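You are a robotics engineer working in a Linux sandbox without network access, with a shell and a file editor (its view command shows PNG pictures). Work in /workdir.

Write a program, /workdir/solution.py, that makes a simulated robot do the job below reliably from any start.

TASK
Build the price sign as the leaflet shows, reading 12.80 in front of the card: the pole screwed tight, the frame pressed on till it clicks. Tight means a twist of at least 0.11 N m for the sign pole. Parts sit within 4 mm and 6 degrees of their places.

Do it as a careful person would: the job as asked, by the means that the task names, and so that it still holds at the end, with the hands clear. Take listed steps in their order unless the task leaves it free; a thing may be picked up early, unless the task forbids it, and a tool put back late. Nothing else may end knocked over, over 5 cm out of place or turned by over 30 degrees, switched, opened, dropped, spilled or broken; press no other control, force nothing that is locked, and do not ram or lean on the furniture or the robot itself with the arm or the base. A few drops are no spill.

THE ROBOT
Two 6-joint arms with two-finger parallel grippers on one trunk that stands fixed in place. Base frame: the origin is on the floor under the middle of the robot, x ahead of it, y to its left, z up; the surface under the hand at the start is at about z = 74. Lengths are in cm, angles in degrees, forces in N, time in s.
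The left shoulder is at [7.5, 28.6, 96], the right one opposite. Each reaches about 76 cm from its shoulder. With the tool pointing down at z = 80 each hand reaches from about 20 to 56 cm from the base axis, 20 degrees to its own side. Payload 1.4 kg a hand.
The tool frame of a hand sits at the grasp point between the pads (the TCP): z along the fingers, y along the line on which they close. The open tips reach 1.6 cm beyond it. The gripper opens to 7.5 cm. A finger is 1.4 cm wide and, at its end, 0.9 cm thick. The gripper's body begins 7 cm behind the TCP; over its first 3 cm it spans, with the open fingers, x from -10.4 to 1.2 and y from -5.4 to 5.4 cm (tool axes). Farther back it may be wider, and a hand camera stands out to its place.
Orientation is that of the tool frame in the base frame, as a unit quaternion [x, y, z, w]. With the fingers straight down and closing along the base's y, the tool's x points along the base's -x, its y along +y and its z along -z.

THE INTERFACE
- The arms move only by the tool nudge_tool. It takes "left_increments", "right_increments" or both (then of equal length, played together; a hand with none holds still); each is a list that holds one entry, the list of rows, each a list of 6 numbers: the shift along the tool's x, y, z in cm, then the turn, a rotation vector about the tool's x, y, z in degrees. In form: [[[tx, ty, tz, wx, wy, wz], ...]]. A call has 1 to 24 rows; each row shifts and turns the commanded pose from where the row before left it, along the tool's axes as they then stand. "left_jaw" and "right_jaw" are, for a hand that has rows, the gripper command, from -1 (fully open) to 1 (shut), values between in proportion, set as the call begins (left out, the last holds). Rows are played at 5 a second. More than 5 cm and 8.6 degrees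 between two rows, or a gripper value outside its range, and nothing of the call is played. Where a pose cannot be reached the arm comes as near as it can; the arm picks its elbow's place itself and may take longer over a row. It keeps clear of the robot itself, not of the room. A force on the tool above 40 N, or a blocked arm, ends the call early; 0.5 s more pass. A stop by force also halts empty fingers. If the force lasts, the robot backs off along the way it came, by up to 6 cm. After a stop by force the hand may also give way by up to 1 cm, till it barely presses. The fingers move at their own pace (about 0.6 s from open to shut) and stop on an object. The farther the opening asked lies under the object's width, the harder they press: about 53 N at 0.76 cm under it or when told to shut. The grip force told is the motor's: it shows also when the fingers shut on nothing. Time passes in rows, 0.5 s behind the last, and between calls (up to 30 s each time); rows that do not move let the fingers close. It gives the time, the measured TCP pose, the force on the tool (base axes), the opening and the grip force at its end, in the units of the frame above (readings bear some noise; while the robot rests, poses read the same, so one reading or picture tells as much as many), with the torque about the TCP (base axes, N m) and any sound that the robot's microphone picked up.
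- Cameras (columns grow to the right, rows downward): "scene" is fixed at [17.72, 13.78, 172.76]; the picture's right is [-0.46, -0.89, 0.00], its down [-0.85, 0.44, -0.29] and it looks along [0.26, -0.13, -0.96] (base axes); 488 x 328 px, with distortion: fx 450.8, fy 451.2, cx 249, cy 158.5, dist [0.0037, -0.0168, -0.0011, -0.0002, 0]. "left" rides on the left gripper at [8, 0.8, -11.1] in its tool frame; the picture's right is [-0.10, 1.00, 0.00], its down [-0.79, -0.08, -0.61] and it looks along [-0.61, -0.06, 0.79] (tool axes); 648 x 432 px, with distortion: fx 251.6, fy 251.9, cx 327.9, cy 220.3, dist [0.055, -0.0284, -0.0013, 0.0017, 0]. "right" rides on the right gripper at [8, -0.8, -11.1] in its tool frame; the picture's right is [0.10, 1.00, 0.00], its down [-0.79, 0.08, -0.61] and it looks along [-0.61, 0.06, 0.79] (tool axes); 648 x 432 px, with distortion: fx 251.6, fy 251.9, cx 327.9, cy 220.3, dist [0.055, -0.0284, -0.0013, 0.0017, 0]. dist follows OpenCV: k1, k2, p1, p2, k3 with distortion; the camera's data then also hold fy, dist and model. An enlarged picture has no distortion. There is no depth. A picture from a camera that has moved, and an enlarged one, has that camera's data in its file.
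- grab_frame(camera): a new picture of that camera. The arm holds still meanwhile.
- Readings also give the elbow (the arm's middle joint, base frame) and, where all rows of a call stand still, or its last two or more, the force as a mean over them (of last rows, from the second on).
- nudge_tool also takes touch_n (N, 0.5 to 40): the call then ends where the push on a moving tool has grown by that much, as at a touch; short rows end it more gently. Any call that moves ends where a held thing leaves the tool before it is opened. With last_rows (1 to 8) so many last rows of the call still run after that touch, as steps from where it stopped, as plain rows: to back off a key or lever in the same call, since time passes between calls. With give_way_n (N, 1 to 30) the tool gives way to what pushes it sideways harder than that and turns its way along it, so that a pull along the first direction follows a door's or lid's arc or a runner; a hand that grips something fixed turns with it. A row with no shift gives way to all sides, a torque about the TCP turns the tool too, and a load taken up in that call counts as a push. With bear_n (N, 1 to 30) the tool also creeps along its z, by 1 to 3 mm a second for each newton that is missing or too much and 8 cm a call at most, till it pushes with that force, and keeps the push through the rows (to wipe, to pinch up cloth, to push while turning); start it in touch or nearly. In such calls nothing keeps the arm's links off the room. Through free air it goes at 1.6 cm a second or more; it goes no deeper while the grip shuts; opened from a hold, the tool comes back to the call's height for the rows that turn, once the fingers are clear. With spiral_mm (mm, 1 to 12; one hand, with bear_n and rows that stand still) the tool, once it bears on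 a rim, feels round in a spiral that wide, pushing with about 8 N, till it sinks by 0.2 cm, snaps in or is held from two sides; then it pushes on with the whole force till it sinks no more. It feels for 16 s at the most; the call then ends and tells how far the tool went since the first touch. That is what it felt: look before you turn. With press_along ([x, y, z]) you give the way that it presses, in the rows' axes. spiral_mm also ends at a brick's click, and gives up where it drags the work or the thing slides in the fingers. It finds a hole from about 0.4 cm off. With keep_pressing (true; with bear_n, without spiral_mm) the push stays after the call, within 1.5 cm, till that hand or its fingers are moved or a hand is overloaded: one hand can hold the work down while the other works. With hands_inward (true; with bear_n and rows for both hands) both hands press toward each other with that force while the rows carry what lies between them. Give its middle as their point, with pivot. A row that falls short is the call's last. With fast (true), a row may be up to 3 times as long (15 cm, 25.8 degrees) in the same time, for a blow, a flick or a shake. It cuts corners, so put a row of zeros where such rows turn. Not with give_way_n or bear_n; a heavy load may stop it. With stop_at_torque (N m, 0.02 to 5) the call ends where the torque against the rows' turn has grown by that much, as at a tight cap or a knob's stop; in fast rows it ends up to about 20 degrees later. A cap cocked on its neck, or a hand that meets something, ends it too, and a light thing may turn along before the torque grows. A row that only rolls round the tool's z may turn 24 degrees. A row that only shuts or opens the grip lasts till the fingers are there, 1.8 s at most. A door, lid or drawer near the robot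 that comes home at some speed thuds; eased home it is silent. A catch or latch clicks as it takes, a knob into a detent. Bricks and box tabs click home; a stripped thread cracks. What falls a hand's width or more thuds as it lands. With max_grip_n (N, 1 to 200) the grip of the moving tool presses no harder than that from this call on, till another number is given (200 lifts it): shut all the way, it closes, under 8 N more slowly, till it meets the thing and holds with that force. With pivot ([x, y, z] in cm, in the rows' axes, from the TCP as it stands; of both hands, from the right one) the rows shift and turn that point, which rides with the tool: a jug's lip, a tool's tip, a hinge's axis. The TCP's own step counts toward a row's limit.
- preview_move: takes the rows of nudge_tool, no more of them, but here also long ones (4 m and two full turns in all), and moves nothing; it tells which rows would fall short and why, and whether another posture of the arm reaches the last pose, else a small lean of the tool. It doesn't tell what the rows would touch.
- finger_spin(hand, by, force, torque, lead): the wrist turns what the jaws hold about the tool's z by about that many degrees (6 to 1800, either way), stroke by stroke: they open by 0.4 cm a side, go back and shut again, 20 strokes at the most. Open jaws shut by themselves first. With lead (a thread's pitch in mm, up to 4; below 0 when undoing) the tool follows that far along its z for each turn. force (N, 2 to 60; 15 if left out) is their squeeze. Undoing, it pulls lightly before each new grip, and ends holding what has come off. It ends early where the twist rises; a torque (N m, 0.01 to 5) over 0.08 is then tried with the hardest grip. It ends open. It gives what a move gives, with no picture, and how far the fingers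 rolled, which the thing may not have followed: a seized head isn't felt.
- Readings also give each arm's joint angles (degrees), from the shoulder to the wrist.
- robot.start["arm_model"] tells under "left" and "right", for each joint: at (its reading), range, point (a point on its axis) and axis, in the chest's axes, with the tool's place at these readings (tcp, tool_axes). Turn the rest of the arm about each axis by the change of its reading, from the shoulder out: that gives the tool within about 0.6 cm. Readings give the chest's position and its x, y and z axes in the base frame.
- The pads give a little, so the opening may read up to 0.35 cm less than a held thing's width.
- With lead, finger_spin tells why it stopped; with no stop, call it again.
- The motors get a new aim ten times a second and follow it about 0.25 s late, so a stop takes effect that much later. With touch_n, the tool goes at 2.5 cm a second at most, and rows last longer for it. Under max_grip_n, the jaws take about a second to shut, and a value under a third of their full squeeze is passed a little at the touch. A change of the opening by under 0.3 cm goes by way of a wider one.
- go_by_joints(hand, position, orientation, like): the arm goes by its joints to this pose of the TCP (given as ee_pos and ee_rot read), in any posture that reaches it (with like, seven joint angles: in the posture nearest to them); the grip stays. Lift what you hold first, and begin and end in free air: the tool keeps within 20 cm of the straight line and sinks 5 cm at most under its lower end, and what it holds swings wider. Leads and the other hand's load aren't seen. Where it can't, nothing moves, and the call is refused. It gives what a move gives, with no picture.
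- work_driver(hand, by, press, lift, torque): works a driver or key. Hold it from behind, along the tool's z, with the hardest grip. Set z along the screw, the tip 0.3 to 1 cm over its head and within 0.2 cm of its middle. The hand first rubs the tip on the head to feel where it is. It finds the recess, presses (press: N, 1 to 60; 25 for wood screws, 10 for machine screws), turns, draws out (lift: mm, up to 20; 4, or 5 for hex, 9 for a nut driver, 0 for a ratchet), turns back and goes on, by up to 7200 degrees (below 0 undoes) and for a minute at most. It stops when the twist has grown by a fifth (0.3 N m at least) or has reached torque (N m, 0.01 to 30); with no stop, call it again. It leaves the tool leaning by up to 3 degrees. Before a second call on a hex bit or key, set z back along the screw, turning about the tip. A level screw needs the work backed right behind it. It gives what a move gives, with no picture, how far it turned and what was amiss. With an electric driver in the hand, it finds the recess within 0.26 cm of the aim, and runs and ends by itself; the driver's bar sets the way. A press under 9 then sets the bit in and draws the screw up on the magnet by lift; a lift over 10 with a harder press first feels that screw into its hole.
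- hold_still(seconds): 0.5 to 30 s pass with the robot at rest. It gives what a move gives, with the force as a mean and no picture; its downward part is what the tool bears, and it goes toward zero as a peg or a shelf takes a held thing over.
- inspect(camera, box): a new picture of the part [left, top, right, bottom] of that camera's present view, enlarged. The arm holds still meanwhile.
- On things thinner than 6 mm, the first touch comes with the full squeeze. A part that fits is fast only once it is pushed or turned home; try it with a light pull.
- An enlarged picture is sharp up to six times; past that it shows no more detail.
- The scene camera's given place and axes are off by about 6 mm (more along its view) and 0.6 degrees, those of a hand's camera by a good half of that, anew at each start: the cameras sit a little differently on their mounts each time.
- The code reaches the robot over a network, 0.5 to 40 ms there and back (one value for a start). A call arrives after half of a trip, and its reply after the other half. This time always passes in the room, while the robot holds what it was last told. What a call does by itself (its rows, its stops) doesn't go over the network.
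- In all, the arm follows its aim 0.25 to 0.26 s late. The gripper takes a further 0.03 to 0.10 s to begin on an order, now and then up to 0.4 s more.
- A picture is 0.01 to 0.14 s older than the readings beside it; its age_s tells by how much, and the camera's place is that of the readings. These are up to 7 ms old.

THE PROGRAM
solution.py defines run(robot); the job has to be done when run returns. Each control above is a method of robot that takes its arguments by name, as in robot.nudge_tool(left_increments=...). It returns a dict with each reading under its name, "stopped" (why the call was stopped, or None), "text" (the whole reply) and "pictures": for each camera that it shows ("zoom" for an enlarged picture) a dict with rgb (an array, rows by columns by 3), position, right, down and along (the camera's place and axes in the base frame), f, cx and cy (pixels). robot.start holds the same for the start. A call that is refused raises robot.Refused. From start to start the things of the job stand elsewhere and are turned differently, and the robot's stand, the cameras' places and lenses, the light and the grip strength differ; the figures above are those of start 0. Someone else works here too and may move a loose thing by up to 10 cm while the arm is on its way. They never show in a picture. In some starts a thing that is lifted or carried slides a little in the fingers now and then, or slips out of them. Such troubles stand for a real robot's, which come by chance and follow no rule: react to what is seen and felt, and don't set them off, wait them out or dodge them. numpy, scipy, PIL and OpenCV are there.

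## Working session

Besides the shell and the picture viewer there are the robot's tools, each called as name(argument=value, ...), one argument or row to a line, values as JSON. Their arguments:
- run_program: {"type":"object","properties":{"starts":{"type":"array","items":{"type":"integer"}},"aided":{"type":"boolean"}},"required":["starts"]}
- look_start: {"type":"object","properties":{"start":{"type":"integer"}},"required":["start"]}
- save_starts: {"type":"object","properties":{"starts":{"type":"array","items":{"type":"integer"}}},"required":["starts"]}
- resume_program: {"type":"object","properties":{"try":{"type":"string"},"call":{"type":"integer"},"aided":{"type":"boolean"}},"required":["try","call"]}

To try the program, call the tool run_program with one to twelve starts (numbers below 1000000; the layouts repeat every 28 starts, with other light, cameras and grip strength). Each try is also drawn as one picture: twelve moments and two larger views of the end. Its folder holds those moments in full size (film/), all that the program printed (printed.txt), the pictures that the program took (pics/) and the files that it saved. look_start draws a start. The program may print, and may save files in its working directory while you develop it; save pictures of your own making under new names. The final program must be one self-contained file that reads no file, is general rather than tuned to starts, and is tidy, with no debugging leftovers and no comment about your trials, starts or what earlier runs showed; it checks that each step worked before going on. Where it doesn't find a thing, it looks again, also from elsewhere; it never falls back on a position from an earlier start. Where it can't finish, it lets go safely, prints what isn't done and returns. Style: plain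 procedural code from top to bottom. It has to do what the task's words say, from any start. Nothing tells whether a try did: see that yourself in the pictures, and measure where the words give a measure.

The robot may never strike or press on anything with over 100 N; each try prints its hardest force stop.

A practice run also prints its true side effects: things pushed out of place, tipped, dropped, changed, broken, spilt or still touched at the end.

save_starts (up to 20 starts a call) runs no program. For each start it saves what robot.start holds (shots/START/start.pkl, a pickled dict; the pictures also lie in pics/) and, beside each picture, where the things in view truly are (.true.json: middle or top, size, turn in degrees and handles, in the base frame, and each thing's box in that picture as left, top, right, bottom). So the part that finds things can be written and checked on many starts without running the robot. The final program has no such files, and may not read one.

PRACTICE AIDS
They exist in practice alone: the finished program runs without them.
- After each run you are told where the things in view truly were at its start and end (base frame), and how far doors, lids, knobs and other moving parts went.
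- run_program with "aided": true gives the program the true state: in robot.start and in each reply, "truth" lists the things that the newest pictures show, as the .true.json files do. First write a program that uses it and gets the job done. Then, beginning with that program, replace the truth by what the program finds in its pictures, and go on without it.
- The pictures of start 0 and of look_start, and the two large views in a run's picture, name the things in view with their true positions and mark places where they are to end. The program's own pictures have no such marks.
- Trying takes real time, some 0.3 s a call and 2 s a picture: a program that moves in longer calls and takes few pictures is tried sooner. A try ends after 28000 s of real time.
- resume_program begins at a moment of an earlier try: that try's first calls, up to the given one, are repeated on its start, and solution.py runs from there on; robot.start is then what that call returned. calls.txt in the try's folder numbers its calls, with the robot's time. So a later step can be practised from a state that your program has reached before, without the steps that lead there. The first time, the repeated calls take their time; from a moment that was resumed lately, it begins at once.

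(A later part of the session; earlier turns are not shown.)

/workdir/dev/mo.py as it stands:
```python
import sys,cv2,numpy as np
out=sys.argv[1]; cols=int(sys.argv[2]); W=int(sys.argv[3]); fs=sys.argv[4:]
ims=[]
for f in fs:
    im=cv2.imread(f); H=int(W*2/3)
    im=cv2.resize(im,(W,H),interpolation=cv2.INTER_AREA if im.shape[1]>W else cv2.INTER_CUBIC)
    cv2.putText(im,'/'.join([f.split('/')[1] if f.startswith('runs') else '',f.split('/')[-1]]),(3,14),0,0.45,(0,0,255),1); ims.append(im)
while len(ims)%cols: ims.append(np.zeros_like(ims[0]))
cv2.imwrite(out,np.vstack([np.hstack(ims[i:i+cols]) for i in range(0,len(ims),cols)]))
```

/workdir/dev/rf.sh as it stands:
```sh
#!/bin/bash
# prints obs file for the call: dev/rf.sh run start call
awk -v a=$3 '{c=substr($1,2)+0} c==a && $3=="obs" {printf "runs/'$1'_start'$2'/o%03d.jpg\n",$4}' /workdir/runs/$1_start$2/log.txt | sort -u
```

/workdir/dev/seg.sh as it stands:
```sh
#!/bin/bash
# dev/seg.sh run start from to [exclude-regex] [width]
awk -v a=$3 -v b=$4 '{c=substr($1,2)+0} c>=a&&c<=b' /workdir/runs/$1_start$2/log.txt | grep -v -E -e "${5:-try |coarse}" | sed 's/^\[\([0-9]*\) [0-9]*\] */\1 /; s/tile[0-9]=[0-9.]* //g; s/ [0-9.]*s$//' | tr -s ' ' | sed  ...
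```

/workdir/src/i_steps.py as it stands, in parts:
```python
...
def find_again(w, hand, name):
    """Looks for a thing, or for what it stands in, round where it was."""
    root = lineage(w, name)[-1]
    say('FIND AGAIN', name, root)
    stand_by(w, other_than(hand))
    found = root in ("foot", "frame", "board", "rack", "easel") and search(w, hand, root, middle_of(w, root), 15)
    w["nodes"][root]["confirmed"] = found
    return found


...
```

run_program(
  starts=[73,75,76,77,79,80,84,85,86,87,88,89],
)

```text
start 73: the program ran to its end; ended at 444 s after 312 calls; force stops 0; side effects: none; picture: runs/034_start73/film.png
truly, at the start (base frame, cm): number one tile middle [32.1, -28.6, 77.6], turned -100.0 degrees; number two tile middle [24.6, -29.9, 77.6], turned -100.0 degrees; number eight tile middle [27.4, -14.5, 77.6], turned -100.0 degrees; number zero tile middle [34.0, -18.4, 77.6], turned -100.0 degrees; rice wine card middle [43.3, -26.2, 80.5], turned -82.0 degrees; sign pole middle [23.7, 19.9, 80.4], turned -76.0 degrees; number frame middle [34.5, 23.7, 78.2], turned 151.0 degrees; number nine tile middle [33.1, -23.5, 77.6], turned -100.0 degrees; sign foot middle [33.1, 0.5, 75.6], turned -90.0 degrees; number five tile middle [25.5, -24.8, 77.6], turned -100.0 degrees; number three tile middle [26.4, -19.6, 77.6], turned -100.0 degrees; tile holder middle [29.5, -22.8, 75.0], turned -100.0 degrees; card holder middle [43.4, -26.2, 75.2], turned -82.0 degrees; peg board middle [28.6, 21.1, 75.2], turned -76.0 degrees; display hook middle [24.4, -50.1, 78.7], turned -90.0 degrees; leaflet middle [61.7, 8.6, 87.3], turned -90.0 degrees
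truly, at the end (base frame, cm): number one tile middle [32.1, -28.6, 77.6], turned -100.0 degrees; number two tile middle [24.6, -29.9, 77.6], turned -100.0 degrees; number eight tile middle [27.4, -14.5, 77.6], turned -100.0 degrees; number zero tile middle [34.0, -18.4, 77.6], turned -100.0 degrees; rice wine card middle [43.3, -26.2, 80.5], turned -82.0 degrees; sign pole middle [23.7, 19.9, 80.4], turned -76.0 degrees; number frame middle [34.5, 23.7, 78.2], turned 151.0 degrees; number nine tile middle [33.1, -23.5, 77.6], turned -100.0 degrees; number five tile middle [25.5, -24.8, 77.6], turned -100.0 degrees; number three tile middle [26.4, -19.6, 77.6], turned -100.0 degrees; tile holder middle [29.5, -22.8, 75.0], turned -100.0 degrees; display hook middle [24.4, -50.1, 78.7], turned -90.0 degrees; card holder middle [43.4, -26.2, 75.2], turned -82.0 degrees; peg board middle [28.6, 21.1, 75.2], turned -76.0 degrees; hook holder middle [26.4, -55.5, 76.8], turned -90.0 degrees; leaflet middle [61.7, -41.5, 87.3], turned -90.0 degrees
Not done: finding the parts, foot, pole, frame, tile 1, tile 2, tile 8, tile 0, card, final check

start 75: the program ran to its end; ended at 629 s after 489 calls; force stops 0; side effects: none; picture: runs/034_start75/film.png
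truly, at the start (base frame, cm): number one tile middle [37.1, -22.3, 77.6], turned -78.0 degrees; number two tile middle [30.6, -26.4, 77.6], turned -78.0 degrees; number eight tile middle [27.4, -11.1, 77.6], turned -78.0 degrees; number zero tile middle [35.0, -12.2, 77.6], turned -78.0 degrees; rice wine card middle [50.1, -8.4, 80.5], turned -89.0 degrees; sign pole middle [30.3, 25.4, 80.4], turned -95.0 degrees; number frame middle [45.7, 26.1, 77.0], turned -26.0 degrees; number nine tile middle [36.0, -17.2, 77.6], turned -78.0 degrees; number five tile middle [29.5, -21.3, 77.6], turned -78.0 degrees; number three tile middle [28.4, -16.2, 77.6], turned -78.0 degrees; tile holder middle [32.5, -18.0, 75.0], turned -78.0 degrees; sign foot middle [38.1, 5.5, 75.6], turned -90.0 degrees; peg board middle [35.3, 25.0, 75.2], turned -95.0 degrees; card holder middle [50.2, -8.4, 75.2], turned -89.0 degrees; display hook middle [29.4, -45.1, 78.7], turned -90.0 degrees; display hook middle [29.4, -50.5, 78.7], turned -90.0 degrees
truly, at the end (base frame, cm): number one tile middle [37.5, 12.0, 91.1], turned -91.0 degrees; number two tile middle [37.5, 8.2, 91.1], turned -91.0 degrees; number eight tile middle [37.4, 2.9, 91.1], turned -91.0 degrees; number zero tile middle [37.3, -1.1, 91.1], turned -91.0 degrees; rice wine card middle [39.0, 5.5, 94.0], turned -90.0 degrees; sign pole middle [38.1, 5.5, 81.3], turned -27.0 degrees; number frame middle [38.1, 5.5, 88.1], turned -91.0 degrees; number five tile middle [29.5, -21.3, 77.6], turned -78.0 degrees; number three tile middle [28.4, -16.2, 77.6], turned -78.0 degrees; number nine tile middle [36.0, -17.2, 77.6], turned -78.0 degrees; tile holder middle [32.5, -18.0, 75.0], turned -78.0 degrees; display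 hook middle [29.4, -45.1, 78.7], turned -90.0 degrees; peg board middle [35.3, 25.0, 75.2], turned -95.0 degrees; display hook middle [29.4, -50.5, 78.7], turned -90.0 degrees; hook holder middle [31.4, -50.5, 76.8], turned -90.0 degrees; display hook middle [29.4, -55.9, 78.7], turned -90.0 degrees
The sign is built.

start 76: the program ran to its end; ended at 670 s after 528 calls; force stops 0; side effects: none; picture: runs/034_start76/film.png
truly, at the start (base frame, cm): number one tile middle [47.9, -23.9, 77.6], turned -84.0 degrees; number two tile middle [41.0, -27.2, 77.6], turned -84.0 degrees; number eight tile middle [39.4, -11.7, 77.6], turned -84.0 degrees; number zero tile middle [46.8, -13.5, 77.6], turned -84.0 degrees; rice wine card middle [54.3, -12.7, 80.5], turned -91.0 degrees; sign pole middle [44.0, 27.0, 80.4], turned -122.0 degrees; number frame middle [52.1, 22.0, 78.2], turned -122.0 degrees; number three tile middle [39.9, -16.9, 77.6], turned -84.0 degrees; number five tile middle [40.5, -22.1, 77.6], turned -84.0 degrees; number nine tile middle [47.4, -18.7, 77.6], turned -84.0 degrees; tile holder middle [43.8, -19.1, 75.0], turned -84.0 degrees; sign foot middle [48.1, 5.5, 75.6], turned -90.0 degrees; card holder middle [54.3, -12.7, 75.2], turned -91.0 degrees; peg board middle [48.3, 24.4, 75.2], turned -122.0 degrees; display hook middle [39.4, -45.1, 78.7], turned -90.0 degrees; display hook middle [39.4, -50.5, 78.7], turned -90.0 degrees
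truly, at the end (base frame, cm): number one tile middle [40.0, 12.1, 91.1], turned -90.0 degrees; number two tile middle [40.1, 8.3, 91.1], turned -90.0 degrees; number eight tile middle [40.1, 3.0, 91.1], turned -90.0 degrees; number zero tile middle [40.1, -0.9, 91.1], turned -90.0 degrees; rice wine card middle [41.4, 5.5, 94.0], turned -90.0 degrees; sign pole middle [40.8, 5.6, 81.3], turned -57.0 degrees; number frame middle [40.8, 5.6, 88.1], turned -90.0 degrees; number five tile middle [40.4, -22.1, 77.6], turned -84.0 degrees; number three tile middle [39.9, -16.9, 77.6], turned -84.0 degrees; number nine tile middle [47.4, -18.7, 77.6], turned -84.0 degrees; tile holder middle [43.8, -19.1, 75.0], turned -84.0 degrees; display hook middle [39.4, -45.1, 78.7], turned -90.0 degrees; peg board middle [48.2, 24.4, 75.2], turned -122.0 degrees; display hook middle [39.4, -50.5, 78.7], turned -90.0 degrees; hook holder middle [41.4, -50.5, 76.8], turned -90.0 degrees; card holder middle [54.3, -12.7, 75.2], turned -91.0 degrees
The sign is built.

start 77: the program ran to its end; ended at 632 s after 518 calls; force stops 0; side effects: none; picture: runs/034_start77/film.png
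truly, at the start (base frame, cm): number one tile middle [29.8, -25.3, 77.6], turned -95.0 degrees; number two tile middle [22.4, -27.3, 77.6], turned -95.0 degrees; number eight tile middle [23.6, -11.8, 77.6], turned -95.0 degrees; number zero tile middle [30.6, -14.9, 77.6], turned -95.0 degrees; rice wine card middle [42.9, -20.4, 80.5], turned -102.0 degrees; sign pole middle [22.2, 17.4, 80.4], turned -90.0 degrees; number frame middle [31.7, 17.4, 78.2], turned -90.0 degrees; sign foot middle [33.1, 0.5, 75.6], turned -90.0 degrees; peg board middle [27.2, 17.4, 75.2], turned -90.0 degrees; number nine tile middle [30.2, -20.1, 77.6], turned -95.0 degrees; number five tile middle [22.8, -22.2, 77.6], turned -95.0 degrees; number three tile middle [23.2, -17.0, 77.6], turned -95.0 degrees; tile holder middle [26.6, -19.8, 75.0], turned -95.0 degrees; card holder middle [43.0, -20.4, 75.2], turned -102.0 degrees; display hook middle [24.4, -50.1, 78.7], turned -90.0 degrees; leaflet middle [60.4, 5.9, 87.3], turned -93.0 degrees
truly, at the end (base frame, cm): number one tile middle [32.4, 7.1, 91.1], turned -89.0 degrees; number two tile middle [32.3, 3.2, 91.1], turned -90.0 degrees; number eight tile middle [32.4, -2.0, 91.1], turned -90.0 degrees; number zero tile middle [32.4, -5.9, 91.1], turned -91.0 degrees; rice wine card middle [34.0, 0.6, 94.0], turned -90.0 degrees; sign pole middle [33.1, 0.6, 81.3], turned 38.0 degrees; number frame middle [33.1, 0.6, 88.1], turned -90.0 degrees; number nine tile middle [30.2, -20.1, 77.6], turned -95.0 degrees; number five tile middle [22.8, -22.2, 77.6], turned -95.0 degrees; display hook middle [24.4, -50.1, 78.7], turned -90.0 degrees; tile holder middle [26.6, -19.8, 75.0], turned -95.0 degrees; number three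 tile middle [23.2, -17.0, 77.6], turned -95.0 degrees; card holder middle [42.9, -20.4, 75.2], turned -102.0 degrees; peg board middle [27.2, 17.4, 75.2], turned -90.0 degrees; display hook middle [24.4, -55.5, 78.7], turned -90.0 degrees; hook holder middle [26.4, -55.5, 76.8], turned -90.0 degrees
The sign is built.

start 79: the program ran to its end; ended at 669 s after 520 calls; force stops 0; side effects: none; picture: runs/034_start79/film.png
truly, at the start (base frame, cm): number one tile middle [45.8, -21.8, 77.6], turned -113.0 degrees; number two tile middle [38.1, -21.4, 77.6], turned -113.0 degrees; number eight tile middle [44.2, -7.0, 77.6], turned -113.0 degrees; number zero tile middle [49.8, -12.2, 77.6], turned -113.0 degrees; rice wine card middle [57.5, -22.2, 80.5], turned -89.0 degrees; sign pole middle [44.5, 22.9, 80.4], turned -69.0 degrees; number frame middle [53.3, 26.3, 78.2], turned -69.0 degrees; display hook middle [39.4, -50.5, 78.7], turned -90.0 degrees; display hook middle [39.4, -45.1, 78.7], turned -90.0 degrees; display hook middle [39.4, -55.9, 78.7], turned -90.0 degrees; hook holder middle [41.4, -50.5, 76.8], turned -90.0 degrees; folded t-shirt middle [34.0, 67.0, 77.1], turned -89.0 degrees; chalk box middle [37.6, -68.5, 79.3], turned -95.0 degrees; folded t-shirt middle [35.0, 67.4, 75.0], turned -91.0 degrees; peg board middle [49.1, 24.7, 75.2], turned -69.0 degrees; paper clip box middle [38.6, -77.5, 78.4], turned -87.0 degrees
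truly, at the end (base frame, cm): number one tile middle [36.2, 11.8, 91.1], turned -91.0 degrees; number two tile middle [36.2, 8.0, 91.1], turned -91.0 degrees; number eight tile middle [36.2, 2.6, 91.1], turned -91.0 degrees; number zero tile middle [36.2, -1.3, 91.1], turned -90.0 degrees; rice wine card middle [37.8, 5.2, 94.0], turned -90.0 degrees; sign pole middle [36.9, 5.3, 81.3], turned -3.0 degrees; number frame middle [36.9, 5.3, 88.1], turned -90.0 degrees; number five tile middle [40.1, -16.6, 77.6], turned -113.0 degrees; number three tile middle [42.2, -11.8, 77.6], turned -113.0 degrees; number nine tile middle [47.8, -17.0, 77.6], turned -113.0 degrees; display hook middle [39.4, -45.1, 78.7], turned -90.0 degrees; tile holder middle [44.5, -15.6, 75.0], turned -113.0 degrees; display hook middle [39.4, -50.5, 78.7], turned -90.0 degrees; peg board middle [49.1, 24.7, 75.2], turned -69.0 degrees; hook holder middle [41.4, -50.5, 76.8], turned -90.0 degrees; card holder middle [58.2, -22.3, 75.2], turned -102.0 degrees
The sign is built.

start 80: the program ran to its end; ended at 479 s after 330 calls; force stops 0; side effects: none; picture: runs/034_start80/film.png
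truly, at the start (base frame, cm): number one tile middle [31.5, -21.0, 77.6], turned -85.0 degrees; number two tile middle [24.5, -24.2, 77.6], turned -85.0 degrees; number eight tile middle [23.2, -8.7, 77.6], turned -85.0 degrees; number zero tile middle [30.6, -10.7, 77.6], turned -85.0 degrees; rice wine card middle [41.6, -16.5, 80.5], turned -97.0 degrees; sign pole middle [21.8, 24.0, 80.4], turned -88.0 degrees; number frame middle [33.6, 25.9, 78.2], turned -52.0 degrees; number nine tile middle [31.0, -15.9, 77.6], turned -85.0 degrees; number three tile middle [23.6, -13.9, 77.6], turned -85.0 degrees; number five tile middle [24.1, -19.0, 77.6], turned -85.0 degrees; tile holder middle [27.4, -16.2, 75.0], turned -85.0 degrees; sign foot middle [33.1, 5.5, 75.6], turned -90.0 degrees; card holder middle [41.7, -16.5, 75.2], turned -97.0 degrees; peg board middle [26.8, 24.3, 75.2], turned -88.0 degrees; leaflet middle [59.7, 12.8, 87.3], turned -96.0 degrees; display hook middle [24.4, -45.1, 78.7], turned -90.0 degrees
truly, at the end (base frame, cm): number one tile middle [31.5, -21.0, 77.6], turned -85.0 degrees; number two tile middle [24.5, -24.2, 77.6], turned -85.0 degrees; number eight tile middle [23.2, -8.7, 77.6], turned -85.0 degrees; number zero tile middle [30.6, -10.7, 77.6], turned -85.0 degrees; rice wine card middle [41.6, -16.5, 80.5], turned -97.0 degrees; sign pole middle [33.0, 5.6, 81.3], turned -83.0 degrees; number frame middle [33.0, 5.6, 88.1], turned -92.0 degrees; number nine tile middle [31.0, -15.9, 77.6], turned -85.0 degrees; number five tile middle [24.1, -19.0, 77.6], turned -85.0 degrees; number three tile middle [23.6, -13.9, 77.6], turned -85.0 degrees; tile holder middle [27.4, -16.2, 75.0], turned -85.0 degrees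; display hook middle [24.4, -45.1, 78.7], turned -90.0 degrees; card holder middle [41.7, -16.5, 75.2], turned -97.0 degrees; peg board middle [26.8, 24.3, 75.2], turned -88.0 degrees; display hook middle [24.4, -50.5, 78.7], turned -90.0 degrees; hook holder middle [26.4, -50.5, 76.8], turned -90.0 degrees
Not done: frame, tile 1, tile 2, tile 8, tile 0, card, final check

start 84: the program ran to its end; ended at 690 s after 551 calls; force stops 0; side effects: none; picture: runs/034_start84/film.png
truly, at the start (base frame, cm): number one tile middle [40.9, -19.6, 77.6], turned -94.0 degrees; number two tile middle [33.6, -21.7, 77.6], turned -94.0 degrees; number eight tile middle [34.7, -6.1, 77.6], turned -94.0 degrees; number zero tile middle [41.7, -9.3, 77.6], turned -94.0 degrees; rice wine card middle [48.8, -16.7, 80.5], turned -94.0 degrees; sign pole middle [35.7, 26.3, 80.4], turned -87.0 degrees; number frame middle [50.5, 27.6, 77.0], turned 111.0 degrees; number five tile middle [33.9, -16.5, 77.6], turned -94.0 degrees; number three tile middle [34.3, -11.3, 77.6], turned -94.0 degrees; number nine tile middle [41.3, -14.4, 77.6], turned -94.0 degrees; tile holder middle [37.7, -14.2, 75.0], turned -94.0 degrees; card holder middle [48.9, -16.7, 75.2], turned -94.0 degrees; sign foot middle [43.1, 5.5, 75.6], turned -90.0 degrees; peg board middle [40.7, 26.6, 75.2], turned -87.0 degrees; display hook middle [34.4, -45.1, 78.7], turned -90.0 degrees; display hook middle [34.4, -50.5, 78.7], turned -90.0 degrees
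truly, at the end (base frame, cm): number one tile middle [42.3, 12.1, 91.1], turned -90.0 degrees; number two tile middle [42.3, 8.2, 91.1], turned -90.0 degrees; number eight tile middle [42.3, 2.9, 91.1], turned -90.0 degrees; number zero tile middle [42.3, -1.0, 91.1], turned -90.0 degrees; rice wine card middle [43.7, 5.5, 94.0], turned -90.0 degrees; sign pole middle [43.0, 5.6, 81.3], turned -48.0 degrees; number frame middle [43.0, 5.6, 88.1], turned -90.0 degrees; number five tile middle [33.9, -16.5, 77.6], turned -94.0 degrees; number nine tile middle [41.3, -14.5, 77.6], turned -94.0 degrees; number three tile middle [34.3, -11.3, 77.6], turned -94.0 degrees; display hook middle [34.4, -45.1, 78.7], turned -90.0 degrees; peg board middle [40.6, 26.6, 75.2], turned -87.0 degrees; tile holder middle [37.7, -14.2, 75.0], turned -94.0 degrees; display hook middle [34.4, -50.5, 78.7], turned -90.0 degrees; card holder middle [48.8, -16.7, 75.2], turned -94.0 degrees; hook holder middle [36.4, -50.5, 76.8], turned -90.0 degrees
The sign is built.

start 85: the program ran to its end; ended at 672 s after 562 calls; force stops 0; side effects: none; picture: runs/034_start85/film.png
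truly, at the start (base frame, cm): number one tile middle [29.7, -20.8, 77.6], turned -106.0 degrees; number two tile middle [22.1, -21.3, 77.6], turned -106.0 degrees; number eight tile middle [26.4, -6.3, 77.6], turned -106.0 degrees; number zero tile middle [32.6, -10.8, 77.6], turned -106.0 degrees; rice wine card middle [43.0, -22.3, 80.5], turned -86.0 degrees; sign pole middle [22.3, 21.7, 80.4], turned -75.0 degrees; number frame middle [36.2, 27.2, 77.0], turned 140.0 degrees; number nine tile middle [31.2, -15.8, 77.6], turned -106.0 degrees; number five tile middle [23.5, -16.3, 77.6], turned -106.0 degrees; sign foot middle [33.1, 5.5, 75.6], turned -90.0 degrees; number three tile middle [25.0, -11.3, 77.6], turned -106.0 degrees; tile holder middle [27.7, -14.8, 75.0], turned -106.0 degrees; card holder middle [43.1, -22.3, 75.2], turned -86.0 degrees; peg board middle [27.1, 23.0, 75.2], turned -75.0 degrees; display hook middle [24.4, -45.1, 78.7], turned -90.0 degrees; leaflet middle [59.4, 11.9, 87.3], turned -94.0 degrees
truly, at the end (base frame, cm): number one tile middle [32.4, 12.0, 91.1], turned -90.0 degrees; number two tile middle [32.3, 8.1, 91.1], turned -91.0 degrees; number eight tile middle [32.3, 2.9, 91.1], turned -90.0 degrees; number zero tile middle [32.4, -1.0, 91.1], turned -90.0 degrees; rice wine card middle [34.3, 5.5, 94.0], turned -90.0 degrees; sign pole middle [33.1, 5.5, 81.3], turned -84.0 degrees; number frame middle [33.1, 5.5, 88.1], turned -90.0 degrees; number nine tile middle [31.2, -15.8, 77.6], turned -106.0 degrees; number five tile middle [23.6, -16.3, 77.6], turned -106.0 degrees; tile holder middle [27.8, -14.8, 75.0], turned -106.0 degrees; display hook middle [24.4, -45.1, 78.7], turned -90.0 degrees;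 card holder middle [43.1, -22.3, 75.2], turned -86.0 degrees; number three tile middle [25.0, -11.3, 77.6], turned -106.0 degrees; peg board middle [27.1, 23.0, 75.2], turned -75.0 degrees; display hook middle [24.4, -50.5, 78.7], turned -90.0 degrees; hook holder middle [26.4, -50.5, 76.8], turned -90.0 degrees
The sign is built.

start 86: the program ran to its end; ended at 894 s after 752 calls; force stops 0; side effects: none; picture: runs/034_start86/film.png
truly, at the start (base frame, cm): number one tile middle [38.9, -19.2, 77.6], turned -75.0 degrees; number two tile middle [32.6, -23.6, 77.6], turned -75.0 degrees; number eight tile middle [28.6, -8.5, 77.6], turned -75.0 degrees; number zero tile middle [36.2, -9.1, 77.6], turned -75.0 degrees; rice wine card middle [50.9, -8.3, 80.5], turned -87.0 degrees; sign pole middle [29.3, 27.3, 80.4], turned -78.0 degrees; number frame middle [43.3, 29.9, 76.6], turned 135.0 degrees; number three tile middle [29.9, -13.5, 77.6], turned -75.0 degrees; number five tile middle [31.3, -18.5, 77.6], turned -75.0 degrees; number nine tile middle [37.6, -14.2, 77.6], turned -75.0 degrees; tile holder middle [34.1, -15.1, 75.0], turned -75.0 degrees; card holder middle [51.0, -8.3, 75.2], turned -87.0 degrees; peg board middle [34.2, 28.4, 75.2], turned -78.0 degrees; display hook middle [29.4, -40.1, 78.7], turned -90.0 degrees; folded t-shirt middle [24.0, 72.0, 77.1], turned -89.0 degrees; folded t-shirt middle [25.0, 72.4, 75.0], turned -91.0 degrees
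truly, at the end (base frame, cm): number one tile middle [37.3, 17.1, 91.1], turned -91.0 degrees; number two tile middle [37.3, 13.2, 91.1], turned -92.0 degrees; number eight tile middle [37.2, 8.0, 91.1], turned -91.0 degrees; number zero tile middle [37.1, 4.1, 91.1], turned -91.0 degrees; rice wine card middle [38.6, 10.5, 94.0], turned -91.0 degrees; sign pole middle [37.9, 10.6, 81.3], turned -68.0 degrees; number frame middle [37.9, 10.6, 88.1], turned -91.0 degrees; number five tile middle [31.2, -18.5, 77.6], turned -75.0 degrees; number three tile middle [29.9, -13.5, 77.6], turned -75.0 degrees; number nine tile middle [37.5, -14.2, 77.6], turned -75.0 degrees; tile holder middle [34.0, -15.1, 75.0], turned -75.0 degrees; display hook middle [29.4, -40.1, 78.7], turned -90.0 degrees; peg board middle [34.1, 28.4, 75.2], turned -78.0 degrees; display hook middle [29.4, -45.5, 78.7], turned -90.0 degrees; hook holder middle [31.4, -45.5, 76.8], turned -90.0 degrees; card holder middle [50.9, -8.3, 75.2], turned -87.0 degrees
The sign is built.

start 87: the program ran to its end; ended at 681 s after 546 calls; force stops 0; side effects: none; picture: runs/034_start87/film.png
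truly, at the start (base frame, cm): number one tile middle [42.5, -18.4, 77.6], turned -120.0 degrees; number two tile middle [34.9, -17.0, 77.6], turned -120.0 degrees; number eight tile middle [42.8, -3.5, 77.6], turned -120.0 degrees; number zero tile middle [47.7, -9.4, 77.6], turned -120.0 degrees; rice wine card middle [57.7, -16.8, 80.5], turned -100.0 degrees; sign pole middle [44.4, 27.7, 80.4], turned -91.0 degrees; number frame middle [57.0, 27.4, 78.2], turned -127.0 degrees; display hook middle [39.4, -45.5, 78.7], turned -90.0 degrees; display hook middle [39.4, -50.9, 78.7], turned -90.0 degrees; display hook middle [39.4, -40.1, 78.7], turned -90.0 degrees; hook holder middle [41.4, -45.5, 76.8], turned -90.0 degrees; sign foot middle [48.1, 10.5, 75.6], turned -90.0 degrees; chalk box middle [37.6, -63.5, 79.3], turned -95.0 degrees; number three tile middle [40.2, -8.0, 77.6], turned -120.0 degrees; number five tile middle [37.6, -12.5, 77.6], turned -120.0 degrees; peg board middle [49.4, 27.6, 75.2], turned -91.0 degrees
truly, at the end (base frame, cm): number one tile middle [39.2, 20.7, 91.1], turned -89.0 degrees; number two tile middle [39.4, 16.8, 91.1], turned -88.0 degrees; number eight tile middle [39.4, 11.5, 91.1], turned -89.0 degrees; number zero tile middle [39.5, 7.6, 91.1], turned -89.0 degrees; rice wine card middle [40.9, 14.2, 94.0], turned -89.0 degrees; sign pole middle [40.1, 14.2, 81.3], turned -16.0 degrees; number frame middle [40.1, 14.2, 88.1], turned -89.0 degrees; number five tile middle [37.5, -12.5, 77.6], turned -120.0 degrees; number three tile middle [40.1, -8.0, 77.6], turned -120.0 degrees; number nine tile middle [45.0, -13.9, 77.6], turned -120.0 degrees; tile holder middle [41.9, -12.1, 75.0], turned -120.0 degrees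; display hook middle [39.4, -40.1, 78.7], turned -90.0 degrees; folded t-shirt middle [34.0, 72.0, 77.1], turned -89.0 degrees; folded t-shirt middle [35.0, 72.4, 75.0], turned -91.0 degrees; display hook middle [39.4, -45.5, 78.7], turned -90.0 degrees; card holder middle [57.8, -16.8, 75.2], turned -100.0 degrees
The sign is built.

start 88: the program ran to its end; ended at 602 s after 478 calls; force stops 0; side effects: none; picture: runs/034_start88/film.png
truly, at the start (base frame, cm): number one tile middle [42.3, -19.8, 77.6], turned -84.0 degrees; number two tile middle [35.4, -23.2, 77.6], turned -84.0 degrees; number eight tile middle [33.8, -7.7, 77.6], turned -84.0 degrees; number zero tile middle [41.2, -9.5, 77.6], turned -84.0 degrees; rice wine card middle [48.9, -14.2, 80.5], turned -89.0 degrees; sign pole middle [30.4, 31.8, 80.4], turned -96.0 degrees; number frame middle [39.8, 30.8, 78.2], turned -96.0 degrees; display hook middle [29.4, -45.5, 78.7], turned -90.0 degrees; display hook middle [29.4, -50.9, 78.7], turned -90.0 degrees; display hook middle [29.4, -40.1, 78.7], turned -90.0 degrees; hook holder middle [31.4, -45.5, 76.8], turned -90.0 degrees; chalk box middle [27.6, -63.5, 79.3], turned -95.0 degrees; sign foot middle [38.1, 10.5, 75.6], turned -90.0 degrees; peg board middle [35.3, 31.3, 75.2], turned -96.0 degrees; paper clip box middle [28.6, -72.5, 78.4], turned -87.0 degrees; counter rack middle [46.9, -65.5, 83.5], turned -90.0 degrees
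truly, at the end (base frame, cm): number one tile middle [37.3, 17.0, 91.1], turned -90.0 degrees; number two tile middle [37.3, 13.2, 91.1], turned -90.0 degrees; number eight tile middle [37.3, 7.9, 91.1], turned -91.0 degrees; number zero tile middle [37.3, 3.9, 91.1], turned -90.0 degrees; rice wine card middle [39.0, 10.5, 94.0], turned -90.0 degrees; sign pole middle [38.0, 10.5, 81.3], turned -35.0 degrees; number frame middle [38.0, 10.5, 88.1], turned -90.0 degrees; number five tile middle [34.9, -18.0, 77.6], turned -84.0 degrees; number three tile middle [34.3, -12.9, 77.6], turned -84.0 degrees; number nine tile middle [41.7, -14.6, 77.6], turned -84.0 degrees; tile holder middle [38.1, -15.0, 75.0], turned -84.0 degrees; display hook middle [29.4, -40.1, 78.7], turned -90.0 degrees; peg board middle [35.3, 31.3, 75.2], turned -96.0 degrees; display hook middle [29.4, -45.5, 78.7], turned -90.0 degrees; card holder middle [49.0, -14.2, 75.2], turned -89.0 degrees; hook holder middle [31.4, -45.5, 76.8], turned -90.0 degrees
The sign is built.

start 89: the program ran to its end; ended at 606 s after 488 calls; force stops 0; side effects: none; picture: runs/034_start89/film.png
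truly, at the start (base frame, cm): number one tile middle [32.6, -18.6, 77.6], turned -94.0 degrees; number two tile middle [25.3, -20.7, 77.6], turned -94.0 degrees; number eight tile middle [26.4, -5.2, 77.6], turned -94.0 degrees; number zero tile middle [33.4, -8.2, 77.6], turned -94.0 degrees; rice wine card middle [42.5, -12.9, 80.5], turned -103.0 degrees; sign pole middle [23.9, 27.6, 80.4], turned -122.0 degrees; number frame middle [31.9, 22.4, 78.2], turned -123.0 degrees; sign foot middle [33.1, 5.5, 75.6], turned -90.0 degrees; number nine tile middle [33.0, -13.4, 77.6], turned -94.0 degrees; display hook middle [24.4, -45.1, 78.7], turned -90.0 degrees; leaflet middle [61.7, -36.5, 87.3], turned -90.0 degrees; peg board middle [28.1, 24.8, 75.2], turned -123.0 degrees; card holder middle [42.6, -12.9, 75.2], turned -103.0 degrees; number five tile middle [25.6, -15.5, 77.6], turned -94.0 degrees; number three tile middle [26.0, -10.3, 77.6], turned -94.0 degrees; tile holder middle [29.4, -13.2, 75.0], turned -94.0 degrees
truly, at the end (base frame, cm): number one tile middle [32.2, 12.1, 91.1], turned -89.0 degrees; number two tile middle [32.2, 8.3, 91.1], turned -90.0 degrees; number eight tile middle [32.3, 3.0, 91.1], turned -89.0 degrees; number zero tile middle [32.4, -0.9, 91.1], turned -90.0 degrees; rice wine card middle [33.8, 5.7, 94.0], turned -89.0 degrees; sign pole middle [33.0, 5.7, 81.3], turned -117.0 degrees; number frame middle [33.0, 5.7, 88.1], turned -89.0 degrees; number five tile middle [25.6, -15.6, 77.6], turned -94.0 degrees; number nine tile middle [33.0, -13.5, 77.6], turned -94.0 degrees; display hook middle [24.4, -45.1, 78.7], turned -90.0 degrees; peg board middle [28.1, 24.9, 75.2], turned -123.0 degrees; number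 three tile middle [26.0, -10.4, 77.6], turned -94.0 degrees; tile holder middle [29.4, -13.2, 75.0], turned -94.0 degrees; card holder middle [42.6, -12.9, 75.2], turned -103.0 degrees; display hook middle [24.4, -50.5, 78.7], turned -90.0 degrees; hook holder middle [26.4, -50.5, 76.8], turned -90.0 degrees
The sign is built.
```

```bash
cd /workdir; cat > dev/ed.py <<'E'
def sub(f,a,b,n=1):
    f='/workdir/src/'+f
    s=open(f).read(); assert s.count(a)>=1,(f,a); assert n==0 or s.count(a)==n,(f,a,s.count(a)); open(f,'w').write(s.replace(a,b))
E
grep -c -E "stuck" src/d_arm.py; grep -c arm_clearance src/g_move.py; grep -c leaning src/j_job.py; ls; python3 dev/ev.py 034 | sed 's/FIND AGAIN/FA/g' | cut -c1-330; grep -c leant runs/034_*/log.txt | grep -v ':0'; dev/seg.sh 034 80 172 290 'try |coarse|down ' 120 | head -70
```

```text
3
4
6
__pycache__
dev
pics
runs
shots
solution.py
src
src_v1
src_v2
src_v3
start0
73 | @41 refit board 0.68 -0.2 0.8 0.0 -0.0 -0.0 -0.1; @44 refit board 0.67 0.2 -1.0 -0.0 0.0 0.0 0.0; @47 refit foot 0.9 0.2 -0.9 -0.0 0.0 -0.0 -0.0; @56 survey:FAIL; @97 refit frame 0.65 0.1 0.8 0.0 0.1 0.1 -3.1; @97 refit foot 0.65 -0.1 -0.8 0.0 0.0 0.0 -0.0; @115 survey:FAIL; @121 refit frame 0.88 -0.5 -0.9 0.0 -0.0 0.0 -0.5
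75 | tw 0.48; @191 grip frame 0.82 -0.0 -0.0 1.0 0.1 -0.6 -0.1; @401 grip tile 4 0.5 0.1 0.0 0.0 -0.2 0.7 0.1
76 | spot -8 0; tw 0.32; @387 grip tile 0 0.55 0.1 0.0 0.1 0.1 0.4 -0.1
77 | @9 refit foot 0.83 0.2 -0.8 0.0 0.0 -0.0 -0.0; tw 0.44; @423 s3:FAIL
79 | spot -12 0; tw 0.32
80 | @41 refit foot 0.78 0.6 -1.1 -0.0 -0.0 0.0 -0.0; @41 MOVED board [3.1 -1.3 -0.01 -0. -0.05 -2.35]; @58 MOVED board [-2.47 -0.39 0. 0.01 0. 5.93]; tw 0.40; @199 refit rack 0.79 -0.0 -1.0 0.0 -0.0 0.0 6.2; @215 refit rack 0.68 0.1 0.7 0.0 0.0 0.0 -2.3; @215 refit frame 0.78 0.0 0.0 -0.1 -0.1 0.2 -6.9; @215 pressframe:FAIL; @2
84 | tw 0.39; @364 s1 x2; @437 s2 x2
85 | tw 0.40; @556 s4 x2
86 | @70 survey:FAIL; tw 0.37; @395 grip tile 3 0.59 0.0 0.0 0.0 -0.2 0.7 0.1; @415 grip tile 3 0.54 -0.0 0.0 -0.1 -0.0 0.4 0.0; @470 s1 x3; @545 grip tile 4 0.51 -0.2 0.0 -0.1 -0.1 -1.3 -0.2; @571 grip tile 4 0.47 0.0 0.0 -0.2 0.1 3.4 -0.1; @598 grip tile 4 0.61 0.1 0.0 -0.1 0.0 8.1 -0.1; @625 s3:FAIL x3; @633 grip tile 4 0.5 -
87 | spot -8 4; tw 0.32; @442 grip tile 4 0.54 0.0 0.0 -0.0 -0.0 0.3 -0.3; @489 s3 x2
88 | tw 0.44; @395 grip tile 4 0.55 0.1 0.0 -0.0 -0.1 0.5 0.0; @447 grip card 0.83 0.3 0.0 0.2 -0.0 4.2 -0.1
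89 | tw 0.35
172 obs 41 l f378 foot=.87 frame=.81 board=.80 rack=.07
172 in place frame ['0.82 .82', '0.81 .81']
179 obs 42 l f252 foot=.88 frame=.80 board=.80 rack=.13
179 REFIT rack .13 .49 [.29 -.91 . .01 .01 .66]
181 gap frame 2.93
184 obs 43 l f252 foot=.89 frame=.81 board=.79 rack=.24
184 REFIT rack .24 .54 [.24 -.91 . .01 .01 3.26]
187 obs 44 l f252 foot=.85 frame=.80 rack=.30 easel=.28 card=.13
187 REFIT easel .28 .39 [. . . . . .]
187 REFIT rack .30 .32 [. . . . . .]
188 obs 45 r f252 foot=.85 frame=.52 board=.65 pole=.71 rack=.74 easel=.84 card=.79
192 obs 46 l f323 foot=.88 rack=.20 easel=.26 card=.17
192 obs 47 r f1121 pole=.68
192 GRIP frame .60 [.01 -.01 -.02 -.39 -.17 -.03]
192 in place pole ['0.00 .85', '0.71 .81', '0.00 .88', '0.68 .68']
198 obs 48 r f1127 frame=.25 board=.14 pole=.74
198 REFIT board .14 .20 [. . . . . .]
199 obs 49 l f1024 foot=.90 frame=.63 rack=.11 easel=.04
199 REFIT easel .04 .05 [. . . . . .]
199 REFIT rack .11 .79 [-.01 -.97 . -. . 6.18]
202 above frame [.04 -. .34]
203 touch [-.08 .02 -.8]
205 obs 50 r f1141 frame=.24 board=.19 pole=.71
205 REFIT board .19 .23 [. . . . . .]
206 obs 51 l f1024 foot=.92 frame=.59 rack=.83 easel=.05
206 REFIT easel .05 .06 [. . . . . .]
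206 seen [-.09 -.04 -.94]
207 nudge_tool {} | heard: snap ['heard']
207 press 6 [.02 -.04 8.97] snap
208 press 11 [.03 -.05 8.92] snap
213 obs 52 l f252 foot=.89 frame=.78 rack=.58 easel=.16
213 REFIT easel .16 .25 [. . . . . .]
213 REFIT rack .58 .52 [-1.15 .02 . -. -. .43]
214 obs 53 l f375 foot=.90 frame=.82 rack=.61 easel=.15
214 REFIT easel .15 .24 [. . . . . .]
215 obs 54 r f252 foot=.85 frame=.52 board=.65 pole=.72 rack=.14 easel=.84 card=.80
215 REFIT rack .14 .68 [.13 .65 . . .01 -2.31]
215 REFIT frame .51 .78 [.01 .02 -.09 -.1 .21 -6.87]
215 in place frame ['0.78 .86', '0.82 .88', '0.78 .83']
215 in pole frame [-.05 -.01 8.99] [.16 .15 -6.9]
215 STEP press_frame False
215 pick frame [. . 3.9] [. . -1.]
218 obs 55 l f252 foot=.84 frame=.35 board=.60 rack=.44 easel=.22
218 REFIT easel .22 .30 [. . . . . .]
218 REFIT frame .35 .79 [-.02 -.01 .14 .01 .13 6.62]
218 REFIT rack .46 .74 [1.47 -.33 -. . . 1.55]
218 REFIT board .59 .70 [.2 -.06 . -. . .09]
221 obs 56 l f252 foot=.90 frame=.79 rack=.63 easel=.17
221 REFIT easel .17 .26 [. . . . . .]
224 obs 57 l f378 foot=.92 frame=.83 rack=.62 easel=.17
224 REFIT easel .17 .20 [. . . . . .]
224 in place frame ['0.79 .87', '0.83 .89']
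231 obs 58 l f252 foot=.89 frame=.81 rack=.50 easel=.10
231 REFIT easel .10 .12 [. . . . . .]
235 gap frame 2.92
235 stroke [-.03 .]
237 press 6 [-.01 -.04 9.04] snap
238 press 11 [-. -.01 8.97] snap
243 obs 59 l f252 foot=.89 frame=.80 rack=.65 easel=.19
243 REFIT easel .19 .24 [. . . . . .]
244 obs 60 l f378 foot=.91 frame=.83 rack=.63 easel=.20
244 REFIT easel .20 .24 [. . . . . .]
245 obs 61 r f252 foot=.86 frame=.52 board=.66 pole=.72 rack=.14 easel=.84 card=.80
245 REFIT rack .14 .70 [.12 .62 . . .01 -2.45]
245 REFIT frame .52 .79 [.01 .02 -.09 -.04 .11 -6.92]
245 in place frame ['0.80 .87', '0.83 .89', '0.79 .83']
245 in pole frame [-.05 -.01 8.96] [-.06 .01 -6.93]
245 STEP press_frame False
245 pick frame [. . 3.9] [. . -1.]
248 obs 62 l f252 foot=.80 frame=.35 board=.66 rack=.47 easel=.20
```

```bash
cd /workdir; for s in 80 86 73; do echo == $s; dev/seg.sh 034 $s 22 72 'try [^f]|try fr|coarse [^d]|down |REFIT|pick|gap' 120 | head -24; done; python3 dev/mo.py dev/a.png 3 520 $(dev/rf.sh 034 80 32|head -1) $(dev/rf.sh 034 86 32|head -1) $(dev/rf.sh 034 73 32|head -1)
```

```text
== 80
25 obs 9 l f252 foot=.79 frame=.84
28 obs 10 l f252 foot=.87 frame=.81
31 obs 11 l f252 foot=.85 frame=.78
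34 obs 12 l f252 foot=.86 frame=.82 board=.73 pole=.88
38 obs 13 r f252 frame=.17 board=.69 pole=.29
38 coarse dark 35.0 4.5 -90 .89
38 try foot .83 38 show 1.00 [35.43 4.73 74.] -90 [-. . 1.]
38 obs 13 r f252 foot=.58
41 obs 14 r f252 foot=.31 frame=.34 board=.39 pole=.14
41 MOVED board [3.1 -1.3 -.01 -. -.05 -2.35]
41 obs 14 r f252 foot=.90 frame=.36 board=.79 pole=.67
44 obs 15 r f252 foot=.86 board=.88 rack=.66
47 obs 16 r f252 foot=.86 frame=.44 board=.87 rack=.65
50 obs 17 r f252 foot=.85 board=.87 pole=.70 rack=.76 easel=.73 card=.90
53 obs 18 r f252 foot=.86 frame=.46 board=.88 rack=.83 easel=.83 card=.88
54 obs 19 r f702 foot=.92 rack=.85 easel=.92
54 digits [6 3 0 4] [.95 .93 .9 .95]
54 STEP survey True
54 spot 1.4 [. . .]
54 STEP place_foot True
58 obs 20 l f252 foot=.86 frame=.87 board=.14 pole=.11
58 MOVED board [-2.47 -.39 . .01 . 5.93]
58 obs 20 l f252 foot=.86 frame=.86 board=.73 pole=.80
61 obs 21 l f252 foot=.88 frame=.88 board=.74 pole=.65
== 86
24 obs 9 l f252 foot=.82 frame=.58
27 obs 10 l f252 foot=.82 frame=.60
31 obs 11 l f252 foot=.79 frame=.59
34 obs 12 l f252 foot=.67
34 coarse dark 43.0 29.5 -52.5 .96
37 obs 13 l f252 foot=.82 frame=.59
40 obs 14 l f252 foot=.81 frame=.57
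44 obs 15 l f252 foot=.81 frame=.54
47 obs 16 l f252 
47 coarse dark 43.0 29.5 -52.5 .96
50 obs 17 l f252 foot=.81 frame=.60
53 obs 18 l f252 foot=.81 frame=.58
57 obs 19 l f252 foot=.72 frame=.60
60 obs 20 l f252 foot=.84
60 coarse dark 44.0 30.0 -45.0 .83
63 obs 21 l f252 foot=.81 frame=.58
66 obs 22 l f252 foot=.82 frame=.58
70 obs 23 l f252 foot=.82 frame=.58
70 STEP survey False
71 obs 24 l f851 lF-1=.88 lF1=.82
72 obs 25 r f883 rF-1=.87 rF1=.87
== 73
22 obs 8 l f252 foot=.79 frame=.84
25 obs 9 l f252 foot=.83 frame=.71
28 obs 10 l f252 foot=.82 frame=.82 board=.66 pole=.86
32 obs 11 r f252 frame=.46 board=.70 pole=.42
32 coarse dark 33.5 -2.0 -90 .74
32 try foot .51 6 show 1.00 [33.61 -2.12 74.] -90 [-. . 1.]
32 obs 11 r f252 foot=.12
35 obs 12 r f252 foot=.15 frame=.35 board=.69 pole=.45
35 coarse dark 33.5 -2.5 -90 .46
35 try foot .61 10 show .75 [33.95 -2.22 74.] -90 [-. . 1.]
38 obs 13 r f252 foot=.17 frame=.29 board=.62 pole=.50
41 obs 14 r f252 foot=.46 frame=.29 board=.45 pole=.47
41 coarse dark 33.5 -2.0 -90 .51
41 try foot .55 7 show .85 [33.63 -1.24 74.] -90 [. -. 1.]
44 obs 15 r f252 foot=.13 frame=.39 board=.55 pole=.38
44 coarse dark 34.0 -2.0 -90 .69
44 try foot .47 2 show .98 [34.03 -2.55 74.] -90 [-. . 1.]
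47 obs 16 r f252 foot=.38 frame=.33 board=.82 pole=.55
50 obs 17 r f252 foot=.50 frame=.28 board=.71 rack=.56
50 coarse dark 33.5 -1.5 -90 .78
50 try foot .46 1 show 1.00 [33.79 -.7 74.] -90 [. -. 1.]
53 obs 18 r f252 foot=.63 board=.80
56 obs 19 r f252 foot=.31
56 coarse dark 34.0 -2.0 -90 .54bash: dev/rf.sh: No such file or directory
bash: dev/rf.sh: No such file or directory
bash: dev/rf.sh: No such file or directory
Traceback (most recent call last):
  File "/workdir/dev/mo.py", line 9, in <module>
    cv2.imwrite(out,np.vstack([np.hstack(ims[i:i+cols]) for i in range(0,len(ims),cols)]))
                    ~~~~~~~~~^^^^^^^^^^^^^^^^^^^^^^^^^^^^^^^^^^^^^^^^^^^^^^^^^^^^^^^^^^^^
ValueError: need at least one array to concatenate
```

```bash
cd /workdir; ls; wc -l src/*.py; cat dev/build.sh; cat dev/ed.py; ls runs | tail -5
```

```text
__pycache__
dev
pics
runs
shots
solution.py
src
src_v1
src_v2
src_v3
start0
   76 src/a_geom.py
  103 src/b_model.py
  131 src/c_fit.py
   56 src/d_arm.py
   73 src/e_parts.py
  216 src/f_world.py
  165 src/g_move.py
  297 src/h_find.py
  225 src/i_steps.py
  320 src/j_job.py
   43 src/k_run.py
 1705 total
#!/bin/bash
# usage: dev/build.sh [extra files...]  -> solution.py
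cd /workdir; cat src/*.py "$@" > solution.py; python3 -m py_compile solution.py && wc -l solution.py
def sub(f,a,b,n=1):
    f='/workdir/src/'+f
    s=open(f).read(); assert s.count(a)>=1,(f,a); assert n==0 or s.count(a)==n,(f,a,s.count(a)); open(f,'w').write(s.replace(a,b))
034_start85
034_start86
034_start87
034_start88
034_start89
```

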